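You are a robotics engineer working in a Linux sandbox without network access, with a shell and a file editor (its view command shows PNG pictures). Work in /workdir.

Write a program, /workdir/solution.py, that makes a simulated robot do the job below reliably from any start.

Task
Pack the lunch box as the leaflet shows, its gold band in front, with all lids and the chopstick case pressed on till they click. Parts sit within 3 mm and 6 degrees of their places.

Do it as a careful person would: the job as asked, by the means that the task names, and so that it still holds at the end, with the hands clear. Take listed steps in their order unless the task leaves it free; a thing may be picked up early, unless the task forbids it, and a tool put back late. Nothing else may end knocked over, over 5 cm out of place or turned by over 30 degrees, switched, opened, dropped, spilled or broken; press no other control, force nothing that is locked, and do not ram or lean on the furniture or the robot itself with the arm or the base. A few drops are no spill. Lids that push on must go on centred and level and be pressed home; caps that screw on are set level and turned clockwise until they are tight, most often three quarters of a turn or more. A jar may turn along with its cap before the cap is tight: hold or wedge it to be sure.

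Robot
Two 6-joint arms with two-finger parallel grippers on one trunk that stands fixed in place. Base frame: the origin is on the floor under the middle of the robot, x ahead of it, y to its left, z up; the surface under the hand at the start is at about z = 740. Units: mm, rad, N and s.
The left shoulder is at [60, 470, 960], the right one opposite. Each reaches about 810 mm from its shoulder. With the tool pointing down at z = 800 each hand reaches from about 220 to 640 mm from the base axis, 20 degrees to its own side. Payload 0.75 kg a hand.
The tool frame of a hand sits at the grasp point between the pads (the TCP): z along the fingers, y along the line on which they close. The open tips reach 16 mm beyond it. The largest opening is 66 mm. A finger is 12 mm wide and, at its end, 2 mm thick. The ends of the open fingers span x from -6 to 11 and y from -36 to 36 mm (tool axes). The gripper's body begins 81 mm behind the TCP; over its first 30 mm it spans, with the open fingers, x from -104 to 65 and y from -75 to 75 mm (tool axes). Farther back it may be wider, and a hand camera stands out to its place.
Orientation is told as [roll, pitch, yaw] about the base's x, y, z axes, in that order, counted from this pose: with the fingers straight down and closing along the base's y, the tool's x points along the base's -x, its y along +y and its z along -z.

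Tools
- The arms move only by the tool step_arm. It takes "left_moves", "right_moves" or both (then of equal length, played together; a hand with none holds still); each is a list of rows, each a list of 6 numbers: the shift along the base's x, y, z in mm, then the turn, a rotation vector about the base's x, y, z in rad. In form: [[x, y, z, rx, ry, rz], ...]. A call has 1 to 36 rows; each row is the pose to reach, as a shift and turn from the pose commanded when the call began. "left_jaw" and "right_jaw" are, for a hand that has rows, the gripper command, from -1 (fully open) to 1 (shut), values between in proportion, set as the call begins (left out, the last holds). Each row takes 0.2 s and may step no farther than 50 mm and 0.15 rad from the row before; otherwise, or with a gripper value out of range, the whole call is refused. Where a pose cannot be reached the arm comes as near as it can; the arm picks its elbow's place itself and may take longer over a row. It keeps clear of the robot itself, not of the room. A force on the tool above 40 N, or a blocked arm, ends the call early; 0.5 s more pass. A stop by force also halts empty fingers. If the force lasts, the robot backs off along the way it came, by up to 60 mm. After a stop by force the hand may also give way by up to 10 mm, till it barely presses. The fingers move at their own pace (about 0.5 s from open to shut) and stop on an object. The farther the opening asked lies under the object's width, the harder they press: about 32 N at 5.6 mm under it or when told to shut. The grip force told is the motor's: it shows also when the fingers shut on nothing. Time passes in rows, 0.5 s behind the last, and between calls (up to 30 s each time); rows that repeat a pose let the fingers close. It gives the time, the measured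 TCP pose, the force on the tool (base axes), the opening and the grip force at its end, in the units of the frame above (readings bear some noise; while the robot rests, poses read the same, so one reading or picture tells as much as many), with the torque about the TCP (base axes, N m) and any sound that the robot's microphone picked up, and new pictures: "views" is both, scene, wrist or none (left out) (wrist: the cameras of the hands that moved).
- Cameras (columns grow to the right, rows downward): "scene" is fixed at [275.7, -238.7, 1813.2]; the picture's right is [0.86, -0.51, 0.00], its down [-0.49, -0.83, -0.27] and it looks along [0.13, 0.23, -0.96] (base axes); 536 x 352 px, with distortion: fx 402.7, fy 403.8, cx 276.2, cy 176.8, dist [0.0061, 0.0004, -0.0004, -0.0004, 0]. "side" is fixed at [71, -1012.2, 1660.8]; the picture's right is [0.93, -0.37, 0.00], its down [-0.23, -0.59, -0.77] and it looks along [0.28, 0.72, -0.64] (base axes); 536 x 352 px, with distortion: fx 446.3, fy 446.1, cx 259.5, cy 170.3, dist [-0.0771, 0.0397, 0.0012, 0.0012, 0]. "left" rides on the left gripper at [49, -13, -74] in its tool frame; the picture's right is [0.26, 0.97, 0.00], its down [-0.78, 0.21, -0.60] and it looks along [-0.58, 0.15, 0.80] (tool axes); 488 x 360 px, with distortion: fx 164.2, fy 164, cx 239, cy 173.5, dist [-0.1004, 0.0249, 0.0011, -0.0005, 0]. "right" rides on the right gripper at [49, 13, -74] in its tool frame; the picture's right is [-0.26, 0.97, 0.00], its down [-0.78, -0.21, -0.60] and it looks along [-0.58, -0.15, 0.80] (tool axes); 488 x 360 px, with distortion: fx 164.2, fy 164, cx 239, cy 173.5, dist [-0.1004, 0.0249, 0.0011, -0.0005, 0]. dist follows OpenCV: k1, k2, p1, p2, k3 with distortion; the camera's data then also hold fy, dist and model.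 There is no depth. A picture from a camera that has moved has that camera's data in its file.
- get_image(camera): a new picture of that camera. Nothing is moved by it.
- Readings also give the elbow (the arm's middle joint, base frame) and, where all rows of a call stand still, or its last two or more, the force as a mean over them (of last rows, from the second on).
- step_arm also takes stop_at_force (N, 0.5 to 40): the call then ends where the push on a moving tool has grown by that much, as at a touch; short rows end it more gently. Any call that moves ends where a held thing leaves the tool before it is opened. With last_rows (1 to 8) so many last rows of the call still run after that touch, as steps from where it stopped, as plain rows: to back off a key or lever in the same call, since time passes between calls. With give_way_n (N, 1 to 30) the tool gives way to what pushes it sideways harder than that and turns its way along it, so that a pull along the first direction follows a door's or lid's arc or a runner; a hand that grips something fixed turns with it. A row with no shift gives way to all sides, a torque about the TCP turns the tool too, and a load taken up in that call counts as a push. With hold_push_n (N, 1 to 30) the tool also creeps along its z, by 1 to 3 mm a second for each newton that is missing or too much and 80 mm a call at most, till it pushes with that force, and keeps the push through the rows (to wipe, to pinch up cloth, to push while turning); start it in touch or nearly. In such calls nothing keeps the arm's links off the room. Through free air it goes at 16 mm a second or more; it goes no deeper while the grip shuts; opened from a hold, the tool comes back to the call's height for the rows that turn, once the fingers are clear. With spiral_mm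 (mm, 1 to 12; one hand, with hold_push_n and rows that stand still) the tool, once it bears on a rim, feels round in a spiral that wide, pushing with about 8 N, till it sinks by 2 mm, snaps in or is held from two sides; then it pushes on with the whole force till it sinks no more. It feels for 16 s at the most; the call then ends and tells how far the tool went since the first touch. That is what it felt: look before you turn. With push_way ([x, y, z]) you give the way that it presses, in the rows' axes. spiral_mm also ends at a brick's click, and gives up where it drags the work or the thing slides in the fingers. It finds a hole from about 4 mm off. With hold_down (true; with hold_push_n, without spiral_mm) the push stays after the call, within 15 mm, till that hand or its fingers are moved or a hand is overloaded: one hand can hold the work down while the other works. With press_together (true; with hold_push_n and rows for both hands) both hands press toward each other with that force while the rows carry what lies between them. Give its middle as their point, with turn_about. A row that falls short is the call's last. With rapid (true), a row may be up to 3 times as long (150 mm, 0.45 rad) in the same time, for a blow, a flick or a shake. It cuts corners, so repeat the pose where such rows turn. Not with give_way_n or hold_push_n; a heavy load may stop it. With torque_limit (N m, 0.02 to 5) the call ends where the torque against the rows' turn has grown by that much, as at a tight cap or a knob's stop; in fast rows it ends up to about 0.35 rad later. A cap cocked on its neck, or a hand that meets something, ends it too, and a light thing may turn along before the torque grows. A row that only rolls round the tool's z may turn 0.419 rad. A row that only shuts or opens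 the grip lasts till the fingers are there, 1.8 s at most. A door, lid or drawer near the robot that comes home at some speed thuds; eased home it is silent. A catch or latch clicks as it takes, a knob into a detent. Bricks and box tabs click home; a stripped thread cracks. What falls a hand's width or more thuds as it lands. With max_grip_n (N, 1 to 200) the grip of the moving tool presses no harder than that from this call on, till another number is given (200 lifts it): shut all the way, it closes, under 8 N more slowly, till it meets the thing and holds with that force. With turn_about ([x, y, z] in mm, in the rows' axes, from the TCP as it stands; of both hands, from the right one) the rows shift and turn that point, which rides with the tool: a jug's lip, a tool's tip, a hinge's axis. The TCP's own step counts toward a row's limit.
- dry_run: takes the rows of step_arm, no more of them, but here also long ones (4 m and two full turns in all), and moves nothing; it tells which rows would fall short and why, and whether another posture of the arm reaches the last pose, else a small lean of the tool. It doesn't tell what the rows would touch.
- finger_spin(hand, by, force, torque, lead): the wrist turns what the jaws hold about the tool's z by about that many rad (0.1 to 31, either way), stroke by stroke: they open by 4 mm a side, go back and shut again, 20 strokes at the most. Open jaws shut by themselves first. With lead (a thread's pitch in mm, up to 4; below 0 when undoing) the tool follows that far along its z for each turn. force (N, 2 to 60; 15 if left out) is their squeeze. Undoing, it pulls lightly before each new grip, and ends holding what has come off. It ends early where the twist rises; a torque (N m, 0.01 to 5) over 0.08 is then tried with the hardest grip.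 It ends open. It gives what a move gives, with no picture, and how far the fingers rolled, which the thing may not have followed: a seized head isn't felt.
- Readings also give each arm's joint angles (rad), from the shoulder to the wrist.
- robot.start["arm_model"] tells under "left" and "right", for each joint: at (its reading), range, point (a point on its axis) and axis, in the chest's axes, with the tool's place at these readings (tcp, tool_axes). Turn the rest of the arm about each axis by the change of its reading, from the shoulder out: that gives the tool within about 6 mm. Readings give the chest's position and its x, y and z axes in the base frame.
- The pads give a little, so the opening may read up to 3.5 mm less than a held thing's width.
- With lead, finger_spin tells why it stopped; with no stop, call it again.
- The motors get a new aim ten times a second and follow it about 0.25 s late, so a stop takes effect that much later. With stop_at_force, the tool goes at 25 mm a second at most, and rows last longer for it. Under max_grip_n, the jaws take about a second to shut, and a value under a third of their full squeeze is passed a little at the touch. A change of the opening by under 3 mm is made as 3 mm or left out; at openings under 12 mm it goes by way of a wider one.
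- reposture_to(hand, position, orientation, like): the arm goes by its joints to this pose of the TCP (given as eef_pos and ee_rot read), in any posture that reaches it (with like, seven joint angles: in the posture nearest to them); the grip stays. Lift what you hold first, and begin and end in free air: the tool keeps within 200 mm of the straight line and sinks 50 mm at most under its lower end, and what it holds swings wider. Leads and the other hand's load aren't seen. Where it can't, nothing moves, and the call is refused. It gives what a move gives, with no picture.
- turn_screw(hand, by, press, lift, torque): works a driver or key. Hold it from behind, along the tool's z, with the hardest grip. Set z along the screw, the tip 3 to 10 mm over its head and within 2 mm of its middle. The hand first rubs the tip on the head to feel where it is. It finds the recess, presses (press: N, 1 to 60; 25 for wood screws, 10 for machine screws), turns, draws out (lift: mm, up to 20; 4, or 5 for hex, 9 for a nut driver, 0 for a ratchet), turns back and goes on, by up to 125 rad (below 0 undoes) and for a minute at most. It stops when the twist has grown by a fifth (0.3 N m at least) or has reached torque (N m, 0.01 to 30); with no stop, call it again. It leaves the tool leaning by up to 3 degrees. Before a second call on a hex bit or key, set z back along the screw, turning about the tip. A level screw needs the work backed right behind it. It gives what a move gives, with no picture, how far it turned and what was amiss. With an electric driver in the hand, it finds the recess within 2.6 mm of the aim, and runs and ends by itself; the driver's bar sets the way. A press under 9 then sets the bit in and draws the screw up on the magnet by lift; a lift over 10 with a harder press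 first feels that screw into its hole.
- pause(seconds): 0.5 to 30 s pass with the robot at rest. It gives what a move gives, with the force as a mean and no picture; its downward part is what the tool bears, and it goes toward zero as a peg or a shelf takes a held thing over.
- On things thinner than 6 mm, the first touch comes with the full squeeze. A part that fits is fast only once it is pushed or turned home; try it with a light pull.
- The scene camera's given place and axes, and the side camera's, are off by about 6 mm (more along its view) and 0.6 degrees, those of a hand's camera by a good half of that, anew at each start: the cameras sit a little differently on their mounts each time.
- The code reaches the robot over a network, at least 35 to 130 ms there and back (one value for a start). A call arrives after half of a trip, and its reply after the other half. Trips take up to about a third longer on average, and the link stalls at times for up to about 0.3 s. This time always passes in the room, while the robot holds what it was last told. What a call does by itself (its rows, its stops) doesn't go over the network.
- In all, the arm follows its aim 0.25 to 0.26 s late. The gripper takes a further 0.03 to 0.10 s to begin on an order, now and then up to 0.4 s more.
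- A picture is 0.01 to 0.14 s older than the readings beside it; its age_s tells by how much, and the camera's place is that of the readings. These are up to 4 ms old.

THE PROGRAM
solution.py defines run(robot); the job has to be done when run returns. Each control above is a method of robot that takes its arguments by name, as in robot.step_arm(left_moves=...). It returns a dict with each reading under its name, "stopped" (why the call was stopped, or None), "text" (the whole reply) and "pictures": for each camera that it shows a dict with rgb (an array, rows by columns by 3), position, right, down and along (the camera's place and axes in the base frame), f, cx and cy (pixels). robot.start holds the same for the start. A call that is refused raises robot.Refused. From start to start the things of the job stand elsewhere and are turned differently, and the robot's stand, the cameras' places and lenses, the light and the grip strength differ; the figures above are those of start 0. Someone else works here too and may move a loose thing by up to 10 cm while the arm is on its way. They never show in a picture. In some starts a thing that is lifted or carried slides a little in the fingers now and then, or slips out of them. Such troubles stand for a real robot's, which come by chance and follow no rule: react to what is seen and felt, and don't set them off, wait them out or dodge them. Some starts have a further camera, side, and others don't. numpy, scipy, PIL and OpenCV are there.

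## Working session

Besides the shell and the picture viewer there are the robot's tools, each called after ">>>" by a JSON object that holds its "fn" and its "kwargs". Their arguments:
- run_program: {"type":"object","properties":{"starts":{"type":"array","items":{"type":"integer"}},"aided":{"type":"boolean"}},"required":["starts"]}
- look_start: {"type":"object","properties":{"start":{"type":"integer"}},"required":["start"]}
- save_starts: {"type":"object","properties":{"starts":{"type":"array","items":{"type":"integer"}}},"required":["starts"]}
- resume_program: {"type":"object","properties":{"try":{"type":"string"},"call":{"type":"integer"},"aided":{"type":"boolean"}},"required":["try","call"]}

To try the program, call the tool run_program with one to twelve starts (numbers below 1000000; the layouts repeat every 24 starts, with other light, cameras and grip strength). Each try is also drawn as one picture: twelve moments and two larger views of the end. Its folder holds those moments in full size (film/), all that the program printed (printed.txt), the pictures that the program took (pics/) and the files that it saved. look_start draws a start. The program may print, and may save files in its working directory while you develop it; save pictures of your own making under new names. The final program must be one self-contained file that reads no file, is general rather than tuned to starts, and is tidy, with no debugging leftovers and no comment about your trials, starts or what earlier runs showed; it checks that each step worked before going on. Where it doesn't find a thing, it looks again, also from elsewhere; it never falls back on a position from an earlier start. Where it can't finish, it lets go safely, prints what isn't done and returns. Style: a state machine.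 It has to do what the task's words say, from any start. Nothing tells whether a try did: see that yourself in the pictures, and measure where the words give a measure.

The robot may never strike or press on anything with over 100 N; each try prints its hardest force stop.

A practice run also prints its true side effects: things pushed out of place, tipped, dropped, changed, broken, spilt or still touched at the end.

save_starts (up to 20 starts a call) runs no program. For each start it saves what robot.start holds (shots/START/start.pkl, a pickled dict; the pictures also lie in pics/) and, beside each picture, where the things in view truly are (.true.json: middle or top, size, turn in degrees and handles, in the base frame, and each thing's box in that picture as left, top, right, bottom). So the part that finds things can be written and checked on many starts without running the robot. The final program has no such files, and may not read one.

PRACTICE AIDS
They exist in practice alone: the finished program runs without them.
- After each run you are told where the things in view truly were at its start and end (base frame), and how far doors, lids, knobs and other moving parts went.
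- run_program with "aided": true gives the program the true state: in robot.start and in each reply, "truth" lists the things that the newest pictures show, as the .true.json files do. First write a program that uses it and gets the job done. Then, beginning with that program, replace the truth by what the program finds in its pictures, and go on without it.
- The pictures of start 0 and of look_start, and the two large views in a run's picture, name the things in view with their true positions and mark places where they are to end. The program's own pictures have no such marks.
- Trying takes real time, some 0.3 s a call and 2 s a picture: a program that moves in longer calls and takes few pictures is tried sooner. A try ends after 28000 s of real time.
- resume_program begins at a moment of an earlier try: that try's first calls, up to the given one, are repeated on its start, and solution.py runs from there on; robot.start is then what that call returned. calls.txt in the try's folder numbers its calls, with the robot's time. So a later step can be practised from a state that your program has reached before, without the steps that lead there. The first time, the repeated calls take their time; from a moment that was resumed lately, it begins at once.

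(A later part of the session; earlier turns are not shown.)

```bash
cd /workdir && cat src/e_parts.py src/f_scene.py
```

```text
# ---------------------------------------------------------------- the parts, and how they look

def ramp(values, start, end):
    return np.clip((values - start) / (end - start), 0, 1).astype(np.float32)


def is_red(view):
    return ramp(view.hues()[0], 0.45, 0.7)


def is_green(view):
    warm, cool = view.hues()
    return ramp(warm, -0.2, -0.4) * ramp(cool, -0.3, -0.5)


def is_yellow(view):
    warm, cool = view.hues()
    return ramp(cool, -0.45, -0.65) * ramp(warm, 0.55, 0.4) * ramp(warm, -0.2, -0.05)


def is_brown(view):
    return ramp(view.hues()[0], 0.35, 0.55) * ramp(view.colours()[0], 1.0, 0.75)


def is_kimchi(view):
    return ramp(view.hues()[0], 0.22, 0.42) * ramp(view.colours()[0], 0.55, 0.85)


def is_white(view):
    return ramp(view.colours().min(0), 0.7, 1.05)


def is_black(view):
    return ramp(view.colours().max(0), 0.62, 0.42)


def redness(view):
    red, green, _ = view.colours()
    return red - 1.2 * green


def greenness(view):
    red, green, blue = view.colours()
    return 2 * green - red - blue


def yellowness(view):
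    red, green, blue = view.colours()
    return (red + green) / 2 - blue


def brownness(view):
    red, _, blue = view.colours()
    return red - 1.3 * blue


def whiteness(view):
    return view.colours().min(0)


def rim_light(view):
    grey = whiteness(view)
    return 2 * cv2.morphologyEx(grey, cv2.MORPH_TOPHAT, cv2.getStructuringElement(cv2.MORPH_ELLIPSE, (5, 5)))


@dataclass(eq=False)
class Kind:
    """A sort of part.  Its frame lies in the middle of its underside, x along its length."""
    name: str
    size: tuple
    colour: callable            # view -> 1 where the picture has its colour, else 0
    patch: tuple                # length, width and height of the level patch that has this colour
    edges: callable             # view -> image that falls across its outline
    corners: np.ndarray         # of the convex body whose silhouette is that outline
    roughness: float            # pixels by which its true outline strays
    pinch: tuple                # width and height at which the pads hold it
    squeeze: float              # N
    proud: float = 0.0          # how far it stands above its seat before it clicks
    crown: tuple = None         # a food's top as a flat cone: x, y and height of its peak, and its slope

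    @property
    def round(self):
        return self.size[0] == self.size[1]

    @property
    def edible(self):
        return self in (CROQUETTE, CHICKEN, RICE)

    @property
    def slots(self):
        return self in (LONG_DIVIDER, SHORT_DIVIDER)

    @property
    def snaps(self):
        return self in (CUP_LID, BOX_LID, CASE)

    def outline(self, eye):
        outline = hull_outline(self.corners, eye)
        if self is BOX_LID:
            return outline[(abs(outline[:, 0, 1]) > 11) | (outline[:, 0, 2] < 20)]
        return outline[outline[:, 0, 2] > 9.9] if self is CUP_LID else outline


LONG_DIVIDER = Kind("long divider", (218, 4, 46), is_red, (218, 14, 32),
                    redness, block((218, 4, 46), 10), 0.4, (4, 35), 200)
SHORT_DIVIDER = Kind("short divider", (163, 4, 46), is_red, (163, 14, 32),
                     redness, block((163, 4, 46), 10), 0.4, (4, 35), 200)
CROQUETTE = Kind("croquette", (44, 44, 26), is_yellow, (44, 44, 14),
                 yellowness, lathe((16, 1), (21.1, 6), (22.7, 13), (21.1, 20), (16, 25)), 0.8, (42, 13.5), 3.5,
                 crown=(0, 0, 27.5, 0.1))
CHICKEN = Kind("chicken bite", (41, 41, 32), is_brown, (41, 41, 16),
               brownness, lathe((15.5, 1), (20, 7), (22, 16), (20, 25), (15.5, 31)), 1.5, (39, 15.5), 3.5,
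               crown=(4, -1.5, 34.4, 0.3))
RICE = Kind("rice roll", (44, 44, 23), is_white, (42, 42, 23),
            whiteness, lathe((20.7, 23)), 0.4, (43, 18), 3, crown=(0, 0, 23, 0))
CUP = Kind("kimchi cup", (41, 41, 28), is_kimchi, (31, 31, 22),
           rim_light, lathe((19.9, 28)), 0.5, (40, 21), 5)
CUP_LID = Kind("cup lid", (47, 47, 10), is_green, (47, 47, 7),
               greenness, lathe((23.4, 0), (23.4, 10)), 0.4, (47, 7), 7, 1.5)
BOX_LID = Kind("box lid", (236, 181, 35), is_black, (70, 28, 24),
               View.darkness, block((70, 28, 35), 12), 0.4, (28, 22), 200, 2.0)
CASE = Kind("chopstick case", (190, 18, 18), is_yellow, (190, 18, 12),
            yellowness, block((190, 18, 18), 18), 0.4, (18, 14), 200, 0.5)
CASE_SEAT = 28.0                # height of the clip's floor over the lid's underside


@dataclass(eq=False)
class Part:
    kind: Kind
    place: tuple                # where the leaflet has it, in the frame of its base
    base: object = None         # the part that it is pressed onto, if that is not the box
    pose: tuple = None          # where it was last seen
    skins: tuple = ()           # the pattern on a food's top, as first and as last seen
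    clicked: bool = False
    packed: bool = False
    flaw: str = None            # what was still amiss when it was left as it is
    tries: int = 0


def leaflet():
    """The parts in the order of the leaflet's steps."""
    floor, back, front, inner, outer = 4.0, 42.25, -42.25, 30.5, 81.5
    places = [(LONG_DIVIDER, 0, 0, floor, 0), (SHORT_DIVIDER, 0, 0, floor, np.pi / 2),
              (CROQUETTE, -inner, back, floor, 0), (CROQUETTE, -outer, back, floor, 0),
              (CHICKEN, outer, back, floor, 0), (CHICKEN, inner, back, floor, 0),
              (RICE, -inner, front, floor, 0), (RICE, -outer, front, floor, 0),
              (CUP, inner, front, floor, 0), (CUP, outer, front, floor, 0)]
    parts = [Part(kind, flat_pose(*place)) for kind, *place in places]
    parts += [Part(CUP_LID, flat_pose(0, 0, 22.0), cup) for cup in parts[-2:]] + [Part(BOX_LID, flat_pose(0, 0, 46.0))]
    return parts + [Part(CASE, flat_pose(0, 0, CASE_SEAT), parts[-1])]


def fit_edges(kind, views, pose, spread, reaches, neighbours, pivot=(0, 0, 0)):
    """Fit a part's outline where these neighbours do not blur it."""
    sights = [Sight(view, kind.edges(view), kind.outline, view.hidden.copy(), kind is CUP) for view in views]
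    for sight, other in itertools.product(sights, neighbours):
        sight.view.hide(apply(other.pose, other.kind.corners), sight.hidden, margin=1)
    reaches = [max(reach, 3 * kind.roughness) for reach in reaches]
    return fit_outline(sights, pose, spread, reaches, 0.06, kind.roughness, pivot)


def fit_part(kind, views, pose, spread, reaches=(8, 4, 2.5), neighbours=()):
    """Fit a part that stands; spread is how far the pose may be off across, in height, in tilt and in yaw.

    A divider may always lean in its slot, and the outline of a round part tells neither tilt nor yaw.
    """
    across, height, tilt, yaw = spread
    turns = [1e-3, 1e-3, 1e-4] if kind.round else [max(tilt, 0.05 * kind.slots), tilt, yaw]
    return fit_edges(kind, views, pose, [across, across, height] + turns, reaches, neighbours)


def fit_held(kind, view, pose, pads, neighbours):
    """Fit a part that is held at this point of it.  One with flat sides can only slide and pivot between the pads."""
    fits, whole = [], replace(kind, corners=block(kind.size) * [1, 0.82, 1]) if kind.slots else kind
    for slide, pivot, reaches in ((1.5, 0.04, (12, 7, 4, 2.5)), (5.0, 0.2, (24, 16, 10, 6, 4, 2.5))):
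        spread = [3.0, 3.0, slide, 1e-3, 1e-3, 1e-4] if kind.round else [slide, 0.3, slide, 0.003, pivot, 0.002]
        fits.append(fit_edges(whole, [view], pose, spread, reaches, neighbours, pads))
    say('  fits', [(round(f.support, 2), f.count) for f in fits]) #dbg
    return fits[1] if fits[1].support > fits[0].support + 0.12 and not kind.edible else fits[0]


def upright(kind, pose, height):
    """The level pose, with its underside at this height, that has a part's grip where a leaning pose has it."""
    return flat_pose(*apply(pose, kind.pinch[1] * UP)[:2], height, yaw_of(pose))


def skin_of(kind, view, pose, half=11.9):
    """The fine pattern on a food's top, in a square of the food's frame."""
    x, y, height, slope = kind.crown
    points = grid_points((-half, -half), (half + 0.1, half + 0.1), 0.7, height)
    points[..., 2] -= slope * np.hypot(points[..., 0] - x, points[..., 1] - y)
    pixels = view.project(apply(pose, points)).astype(np.float32)
    patch = np.log(cv2.remap(view.rgb, pixels[..., 0], pixels[..., 1], cv2.INTER_CUBIC).clip(0) + 25)
    return cv2.GaussianBlur(patch, (0, 0), 1.0) - cv2.GaussianBlur(patch, (0, 0), 3.5)


def fit_skin(kind, skin, view, pose, held, across=7.0):
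    """Where a food with this skin lies, at most across from a pose; None if the skin is not seen there.

    A held food may hang lower, and is squeezed between the pads.
    """
    closing = pose[1].T @ view.tool[1][:, 1]
    squeeze = 1 - view.width / kind.size[0] if held else 0.0
    spread = np.array([1.5, 2.0] if held else [0.2, 0.1])

    def seen(step, half=11.9):
        squash = np.eye(3) - (squeeze + step[4] / 20) * np.outer(closing, closing)
        return skin_of(kind, view, compose(pose, (np.r_[step[:2], step[3]], squash @ rot_z(step[2] / 20))), half)

    def misses(step):
        pattern = seen(step)
        return np.r_[14 * (pattern / length(pattern) - skin / length(skin)).ravel(), step[3:] / spread]
    trials = []
    for yaw in np.radians(np.arange(-180, 180, 5)):
        match = cv2.matchTemplate(seen(np.array([0, 0, 20 * yaw, 0, 0]), 11.9 + across), skin, cv2.TM_CCOEFF_NORMED)
        spot = 0.7 * np.array(np.unravel_index(match.argmax(), match.shape)) - across
        trials.append((match.max() + 0.1 * (abs(yaw) < 0.3), np.r_[rot_z(yaw)[:2, :2] @ spot, 20 * yaw, 0, 0]))
    step = max(trials, key=lambda trial: trial[0])[1]
    for _ in range(10):
        slope = np.array([(misses(step + 0.25 * e) - misses(step - 0.25 * e)) / 0.5 for e in np.eye(5)]).T
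        step = step - np.linalg.lstsq(slope, misses(step), rcond=None)[0].clip(-1, 1)
    match = 1 - length(misses(step)[:-2] / 14) ** 2 / 2
    say('  skin', kind.name, step * [1, 1, 2.86, 1, 1], round(match, 2)) #dbg
    if match < (0.45 if abs(step[2]) < 6 else 0.58):
        return None
    return compose(pose, flat_pose(step[0], step[1], step[3], step[2] / 20))


def fit_skins(part, view, pose, held=False):
    """Where a food lies by the first of its skins that the view shows, if it is near enough to show any."""
    fits = (fit_skin(part.kind, skin, view, pose, held) for skin in part.skins if length(view.camera[0] - pose[0]) < 220)
    return next((fit for fit in fits if fit is not None), None)
# ---------------------------------------------------------------- what stands where

TRAY, HOLDER = (215.0, 165.0, 11.0), (226.0, 85.0, 14.0)
RIBS, CLIP = (13.0, 13.0, 44.0), (70.0, 28.0, 35.0)
LID_TOP = 11.0


def beyond(points, pose, size, is_round=False):
    """How far points lie outside the footprint of a block or cylinder."""
    local = abs((points - pose[0]) @ pose[1])[..., :2]
    return np.linalg.norm(local, axis=-1) - size[0] / 2 if is_round else (local - np.array(size[:2]) / 2).max(-1)


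def footprint(pose, size):
    return apply(pose, polyline(*rectangle(size), spacing=8.0, trim=0.0)[:, 0])


def rectangle(size, height=0.0):
    """The edges of a level rectangle, and their ways out."""
    corners = np.array([[1, 1, 0], [-1, 1, 0], [-1, -1, 0], [1, -1, 0]]) * [size[0] / 2, size[1] / 2, 0] + height * UP
    return list(zip(corners, np.roll(corners, -1, 0))), [[0, 1, 0], [-1, 0, 0], [0, -1, 0], [1, 0, 0]]


def banded(box, views):
    """The box's pose, turned end for end if need be so that the gold band is on its -y wall."""
    points = np.array([[x, -BOX[1] / 2, z] for x in range(-40, 41, 10) for z in range(14, 45, 5)], float)

    def gold(pose):
        facing = [view for view in views if apply(inverse(pose), view.camera[0])[1] < -BOX[1] / 2 - 60]
        values = [sample(yellowness(view), view.project(apply(pose, points))).mean() for view in facing
                  if view.shows(view.project(apply(pose, points))).mean() > 0.7]
        return np.median(values) if values else 0.03
    return max(box, compose(box, flat_pose(0, 0, 0, np.pi)), key=gold)


def table_edge(views):
    """The x of the table's front edge before the robot."""
    points = grid_points((150.0, -300.0), (420.0, 200.0), 3.0, TABLE)
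    values, shown = mosaic(views, lambda view: ramp(view.colours()[2], 0.4, 0.75), points)
    profile = np.array([np.percentile(row[seen], 65) if seen.sum() > 10 else 0.0 for row, seen in zip(values, shown)])
    return points[(profile[4:] - profile[:-4]).argmax() + 2, 0, 0]


class Scene:
    """The box, the parts and the things that they lie on."""

    def __init__(self, box, views):
        self.box = banded(box, views)
        self.edge = table_edge(views)
        self.parts = leaflet()
        self.lid = self.of(BOX_LID)[0]
        self.tray = self.holder = None

    def of(self, *kinds):
        return [part for part in self.parts if part.kind in kinds]

    def place_of(self, part):
        """Where a part is to go: on its base as that stands, or with its base once they are joined."""
        if part.base is None:
            return compose(self.box, part.place)
        return compose(self.place_of(part.base) if part.clicked and part.kind is CUP_LID else part.base.pose, part.place)

    def put(self, part, pose):
        """Note a part's new pose; what it is clicked onto comes along."""
        if part.clicked and part is self.lid:
            self.move_box(aligned(compose(pose, inverse(part.place)), self.box))
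        part.pose = pose
        if part.clicked and part.kind is CUP_LID:
            part.base.pose = compose(pose, inverse(part.place))

    def is_in_box(self, part):
        return part.kind not in (BOX_LID, CASE) and beyond(part.pose[0], self.box, BOX) < 0

    def twins(self, part, pose):
        """The parts of the same small kind that stand near this pose, and could blur a part's outline there."""
        return [other for other in self.of(part.kind) if other is not part and other.pose is not None
                and distance(other.pose, pose) < 120]

    def move_box(self, box):
        for part in self.parts:
            if part.pose is not None and part.pose[0][2] > TABLE + 2 and beyond(part.pose[0], self.box, BOX) < 0:
                part.pose = compose(box, compose(inverse(self.box), part.pose))
        self.box = box

    def slide_tray(self, way):
        """Note that the tray and its foods have gone this far along it, toward the end with the croquettes."""
        shift = -way * self.tray[1][:, 0]
        self.tray = self.tray[0] + shift, self.tray[1]
        for part in self.of(CROQUETTE, CHICKEN, RICE):
            part.pose = part.pose[0] + shift, part.pose[1]

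    def ground(self, part, point):
        """The height at which a part rests here."""
        kind, lid = part.kind, self.lid.pose
        if part.clicked and part is self.lid:
            return lid[0][2]
        if kind.snaps and (part.base is None or part.base.packed):
            seat = compose(part.base.pose if part.base else self.box, part.place)[0]
            if length((point - seat)[:2]) < 14:
                return seat[2] + kind.proud * (not part.clicked)
        if kind is not BOX_LID and lid is not None and beyond(point, lid, BOX_LID.size) < 0:
            return lid[0][2] + LID_TOP
        if beyond(point, self.box, BOX) < 0:
            return TABLE + (WALL if kind.round or kind.slots else BOX[2])
        if self.tray is None:
            return TABLE + 4.0 * (kind.slots or kind.edible)
        return TABLE + 4.0 * (beyond(point, self.tray, TRAY) < 0 or beyond(point, self.holder, HOLDER) < 0)

    def candidates(self, part, views, low=WORK_LOW, high=WORK_HIGH):
        """Where the views show a part of this one's kind that is none of the others, the clearest first."""
        kind = part.kind
        others = [other for other in self.parts if other is not part and other.pose is not None
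                  and other.kind is not BOX_LID and other is not part.base
                  and not (other.packed and kind in (BOX_LID, CASE))]
        known = [(other.pose[0], kind.patch[0] / 2 + 2) for other in others if other.kind is kind]
        height = kind.patch[2] + (TABLE + 4 if part.pose is None else self.ground(part, part.pose[0]))
        for contrast, pose in search(views, kind.colour, kind.patch[:2], height, low, high, kind.round, known):
            pose = np.r_[pose[0][:2], self.ground(part, pose[0])], pose[1]
            if contrast < 0.35 or any(beyond(pose[0], o.pose, o.kind.size, o.kind.round) < 8 for o in others):
                continue
            nearest = sorted((view for view in views if view.shows(view.project(apply(pose, kind.corners))).mean() > 0.4),
                             key=lambda view: length((view.camera[0] - pose[0]) * [1, 1, 0.5]))[:3]
            if nearest:
                fit = fit_part(kind, nearest, pose, (8.0, 0.3, 1e-3, 0.1), (10, 6, 4, 2.5), self.twins(part, pose))
                say('cand', kind.name, round(contrast, 2), fit.pose[0], round(fit.support, 2), fit.count) #dbg
                if fit.support > 0.55:
                    yield upright(kind, fit.pose, pose[0][2])

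    def find_all(self, views):
        """Find the parts not yet found; tells whether all now are."""
        for part in self.parts:
            if part.pose is None:
                part.pose = next(self.candidates(part, views), None)
        if any(part.pose is None for part in self.parts):
            return False
        self.place_supports()
        return True

    def place_supports(self):
        """The tray and the holder, from what stands in them.  The foods lie square to their tray."""
        long, short = (part.pose for part in self.of(LONG_DIVIDER, SHORT_DIVIDER))
        self.holder = flat_pose(*(long[0] + short[0])[:2] / 2, TABLE, yaw_of(long))
        foods = self.of(CROQUETTE, CHICKEN, RICE)
        centres = np.array([part.pose[0] for part in foods])
        along = centres[4:].mean(0) - centres[:2].mean(0)
        self.tray = flat_pose(*centres.mean(0)[:2], TABLE, np.arctan2(along[1], along[0]))
        for part in foods:
            part.pose = part.pose[0], self.tray[1]

    def solids(self, without=(), walls=True):
        """(pose, size, round) of all that a hand could run into."""
        solids = [(self.tray, TRAY, False), (self.holder, HOLDER, False)]
        for axis, side in itertools.product((0, 1), (1, -1)) if walls else ():
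            size, middle = BOX.copy(), np.zeros(3)
            size[axis], middle[axis] = WALL, side * (BOX[axis] - WALL) / 2
            solids.append((compose(self.box, flat_pose(*middle)), size, False))
            solids.append((compose(self.box, flat_pose(*middle * (1 - 4 / BOX))), RIBS, False))
        for part in self.parts:
            if part is self.lid and part not in without:
                solids += [(part.pose, BOX_LID.size[:2] + (LID_TOP,), False), (part.pose, CLIP, False)]
            elif part not in without:
                solids.append((part.pose, part.kind.size, part.kind.round))
        return solids

    def top(self, without=()):
        return max(pose[0][2] + size[2] for pose, size, _ in self.solids(without))


def clearance(points, solids):
    """The least distance from these points to the table and to the solids that stand on it."""
    least = points[:, 2].min() - TABLE
    for pose, size, is_round in solids:
        low = points[points[:, 2] < pose[0][2] + size[2] + least]
        if len(low):
            least = min(least, np.maximum(beyond(low, pose, size, is_round), low[:, 2] - pose[0][2] - size[2]).min())
    return least
```

```bash
cd /workdir && cat src/g_plan.py
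```

```text
# ---------------------------------------------------------------- planning

PAD = np.array([2.5, 0.0, 12.0])                    # where the pads meet a part, tool axes
LEANS = np.radians([0, 5, -5, 10, -10, 15, -15, 20, -20, 25, 30, 35])
ASKEW = 12.0                                        # the effort of holding a food otherwise than square
TRAY_SHIFT = 34.0                                   # how far the tray may be drawn aside
HOVER = 75.0                                        # the most that a hand rises straight above a grip


def finger_points():
    rows = [(2.5 + x * (5.5 + 0.33 * d), y * min(2 + 0.4 * d, 27), 16 - d)
            for d in np.r_[0:48:3, 48:90:10] for x in np.linspace(-1, 1, 3 + d // 7) for y in (0, 0.5, 1)]
    return np.array(rows)


FINGER = finger_points()
PALM = np.array([(x, y, -81.0) for x in np.linspace(-104, 65, 12) for y in np.linspace(-75, 75, 11)]
                + [(x, y, -62.0) for x in (35, 50, 65) for y in (-30, -15, 0, 15, 30)])


def hand_points(width):
    """Points on the fingers and on the gripper's body, tool axes."""
    finger = FINGER + [0, width / 2, 0]
    return np.vstack([finger, finger * [1, -1, 1], PALM])


def pinching(point, yaw, lean):
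    """The tool's pose with the pads at this point."""
    tool = hand_turn(yaw, lean)
    return np.array(point, float) - tool @ PAD, tool


def grips(kind):
    """(effort, the tool's pose in the part's frame) for each way to hold a part, the easiest first."""
    offsets = {LONG_DIVIDER: (20, 35, 50, 65, 80, 95), SHORT_DIVIDER: (20, 30, 40, 50, 60)}.get(kind, (0,))
    yaws = (0.0,) if kind in (CUP, CUP_LID) else (0.0, np.pi)
    found = [((lean / 0.2) ** 2 + (offset / 40) ** 2, pinching((side * offset, 0, kind.pinch[1]), yaw, lean))
             for offset in offsets for side in ((1, -1) if offset else (1,)) for yaw in yaws for lean in LEANS]
    if kind.edible:
        found += [(ASKEW + (lean / 0.2) ** 2, pinching((0, 0, kind.pinch[1]), yaw, lean))
                  for yaw in np.radians(np.arange(15, 360, 15)) for lean in (0.0, 0.25)]
    return sorted(found, key=lambda option: option[0])


def alike(kind, pose, tilted):
    """(effort, pose) for the poses in which a part may be taken to lie; tilted ones right themselves in the grip."""
    if kind in (CUP, CUP_LID):
        return [(0.0, (pose[0], rot_z(yaw))) for yaw in np.radians(np.arange(0, 360, 15))]
    if not tilted:
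        return [(0.0, compose(pose, flat_pose(0, 0, 0, yaw))) for yaw in ((0,) if kind.round else (0, np.pi))]
    pivot = kind.pinch[1] * UP
    return [((tilt / 0.05) ** 2, compose(pose, (pivot - turn([tilt, 0, 0]) @ pivot, turn([tilt, 0, 0]))))
            for tilt in np.radians([0, 4, -4, 8, -8, 12, -12, 16, -16, 20, -20])]


def strain(arm, pose):
    """How hard a pose is on the arm, coming from above."""
    margin = min(arm.margin(pose), arm.margin(raised(pose, HOVER)))
    return np.inf if margin < 1 else 20 / (margin + 4) + 0.2 * arm.joints(pose)[5] ** 2


def easiest(arm, grip, poses, solids, width, room):
    """The least effort, and its part pose, with which the hand has this grip on one of the poses.

    The fingers are to have some clearance at this opening, and should have room mm more.
    """
    best, points = (np.inf, None), apply(grip, hand_points(width))
    for effort, pose in sorted(((e + strain(arm, compose(p, grip)), p) for e, p in poses), key=lambda option: option[0]):
        if effort >= best[0]:
            break
        gap = clearance(apply(pose, points), solids)
        effort += 4 * max(0.0, 1 - gap / room) ** 2
        if gap > -1.5 and effort < best[0]:
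            best = effort, pose
    return best


@dataclass
class Transfer:
    """How one hand takes a part and where it puts it; grip is the tool's pose in the part's frame."""
    effort: float = np.inf
    arm: Arm = None
    grip: tuple = None
    start: tuple = None
    goal: tuple = None
    final: bool = False         # whether the goal is the part's place, and not a stop on the way
    base: Part = None           # the part from which the goal is reckoned, if not from the box


def plan_transfer(arms, kind, start, goal, solids):
    best = Transfer()
    starts, goals = alike(kind, start, True), alike(kind, goal, False)
    for (effort, grip), arm in itertools.product(grips(kind), arms):
        if effort >= best.effort:
            break
        putting, end = easiest(arm, grip, goals, solids, kind.pinch[0], 4.0)
        if effort + putting < best.effort:
            taking, begin = easiest(arm, grip, starts, solids, kind.pinch[0], 8.0)
            if effort + putting + taking < best.effort:
                best = Transfer(effort + putting + taking, arm, grip, begin, end)
    return best


def parking(scene, part):
    """Free places to stand a small part for a while: on the box's lid or the tray, and in the box once that is divided."""
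    spots = []
    if part.kind in (CUP, CUP_LID) and not scene.lid.packed:
        spots += [compose(scene.lid.pose, flat_pose(x, y, LID_TOP)) for x in (-86, -29, 29, 86) for y in (-56, 56)]
    if part.kind.edible:
        spots += [compose(scene.tray, flat_pose(x, y, 4.0)) for x in (-68, 0, 68) for y in (-40, 40)]
    if part.kind.round and scene.of(SHORT_DIVIDER)[0].packed:
        spots += [compose(scene.box, other.place) for other in scene.of(RICE, CUP) if other is not part]
    others = [other for other in scene.parts if other not in (part, scene.lid)]
    return [spot for spot in spots if distance(spot, part.pose) > 12
            and all(beyond(spot[0], other.pose, other.kind.size, other.kind.round) > 26 for other in others)]


def plan_route(scene, arms, part, goals):
    """The first transfer on the easiest way to one of the goals: straight there, or by way of a parking place.

    Gives the transfer, and whether it ends at a goal.
    """
    solids = scene.solids(without=[part, part.base] if part.clicked else [part])

    def onward(start):
        return min((plan_transfer(arms, part.kind, start, goal, solids) for goal in goals), key=lambda t: t.effort)
    direct = onward(part.pose)
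    best = direct.effort, direct, True
    for spot in parking(scene, part) if direct.effort > 16 else ():
        first = plan_transfer(arms, part.kind, part.pose, spot, solids)
        if first.effort + 8 < best[0]:
            best = min(best, (first.effort + 8 + onward(spot).effort, first, False), key=lambda option: option[0])
    return best[1:]


def box_room(scene, box):
    """How far the box in this pose keeps from the things that stay where they are."""
    edge = footprint(box, BOX)
    fixed = [(scene.tray, TRAY), (scene.holder, HOLDER)] + [(part.pose, part.kind.size) for part in scene.of(BOX_LID, CASE)]
    return min(min(beyond(edge, pose, size).min(), beyond(footprint(pose, size), box, BOX).min()) for pose, size in fixed)


def plan_station(scene, arms):
    """The effort and the pose in which the box, band in front, is easiest to pack.

    That is near the table's edge, and as near the tray as it can be; it is to do even if the box falls a little short.
    """
    options, home = [(np.inf, None)], scene.box
    for turned in np.radians([0, -6, -12, -18, -24]):
        x = max(scene.edge + BOX[1] / 2 - 6, 298.0) + 25 * abs(turned)
        boxes = (flat_pose(x, y, TABLE, turned - np.pi / 2) for y in np.arange(30.0, -260.0, -3.0))
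        box = next((box for box in boxes if box_room(scene, box) > 14
                    and arms[1].margin(compose(box, pinching((0, 0, 70), 0, 0))) > 20), None)
        if box is not None:
            scene.move_box((box[0] + [3, -5, 0], box[1]))
            walls = scene.solids(without=scene.parts)
            efforts = [plan_transfer(arms, part.kind, part.pose, scene.place_of(part), walls).effort
                       for part in scene.parts[:8]]
            say('station', box[0], np.degrees(turned), np.round(efforts, 1)) #dbg
            options.append((sum(efforts[:2]) + 0.3 * np.minimum(efforts[2:], 20).sum() + (turned / 0.15) ** 2, box))
            scene.move_box(home)
    return min(options, key=lambda option: option[0])


def tray_is_in_the_way(scene, arms):
    """Whether the box would be much easier to pack with the tray drawn aside."""
    effort = plan_station(scene, arms)[0]
    scene.slide_tray(TRAY_SHIFT)
    easier = plan_station(scene, arms)[0] + 15 < effort
    scene.slide_tray(-TRAY_SHIFT)
    return easier


def between(a, b):
    """Poses from a to b, about 10 mm apart at the box's corners."""
    step = difference(b, a)
    count = int((length(step[:3]) + 140 * length(step[3:])) / 10) + 1
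    return [nudged(a, step * (i + 1) / count) for i in range(count)]


def plan_slide(scene, station):
    """The poses through which the box slides to its station, straight or by way of a turning place."""
    def worth(path):
        back = footprint(scene.box, BOX)[:, 0].max() + 4
        room = min(min(box_room(scene, box), 14 + back - footprint(box, BOX)[:, 0].max()) for box in path[1::2] + path[-1:])
        return min(room, 12.0) - 0.05 * len(path)
    paths = [between(scene.box, station)]
    if worth(paths[0]) < 8:
        for dx, dy, share in itertools.product((0, 40, 80), (20, -15, -50), (0.0, 0.5)):
            middle = flat_pose(*station[0] + [dx, dy, 0], yaw_of(scene.box) + share * wrap(yaw_of(station) - yaw_of(scene.box)))
            paths.append(between(scene.box, middle) + between(middle, station))
            paths.append(between(scene.box, middle) + between(middle, (middle[0], station[1]))
                         + between((middle[0], station[1]), station))
    return max(paths, key=worth)


def plan_drag(scene, arms, path):
    """The hand and its grip on a wall that take the box farthest along a path, and how many poses far."""
    best = (np.inf, None, None, 0)
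    solids = scene.solids(walls=False)
    for side, offset, flip, lean, arm in itertools.product(range(4), (-55, -28, 28, 55), (0, np.pi), (0, 0.25, 0.5), arms):
        wall = flat_pose(0, 0, 0, side * np.pi / 2)
        grip = compose(wall, pinching((offset, (BOX[1 - side % 2] - WALL) / 2, BOX[2] - 14), flip, lean))
        tools = [compose(box, grip) for box in [scene.box] + path]
        if strain(arm, tools[0]) < np.inf:
            rolls = np.array([arm.joints(tool)[5] for tool in tools])
            count = len(list(itertools.takewhile(lambda tool: strain(arm, tool) < np.inf, tools[1:])))
            count = min([count] + list(np.flatnonzero(abs(np.diff(rolls)) > 1)))
            effort = 100 * (1 - count / len(path)) + (lean / 0.3) ** 2 + strain(arm, tools[0]) + strain(arm, tools[count])
            effort += np.mean([abs(np.cross(a[0] - b[0], b[1] @ grip[0])[2]) / 150 for a, b in zip(path[1:], path)] or [0])
            if count and effort < best[0] and all(clearance(apply(tool, hand_points(16)), solids) > 3 for tool in tools[:count + 1:3]):
                best = effort, arm, grip, count
    return best[1:]
```

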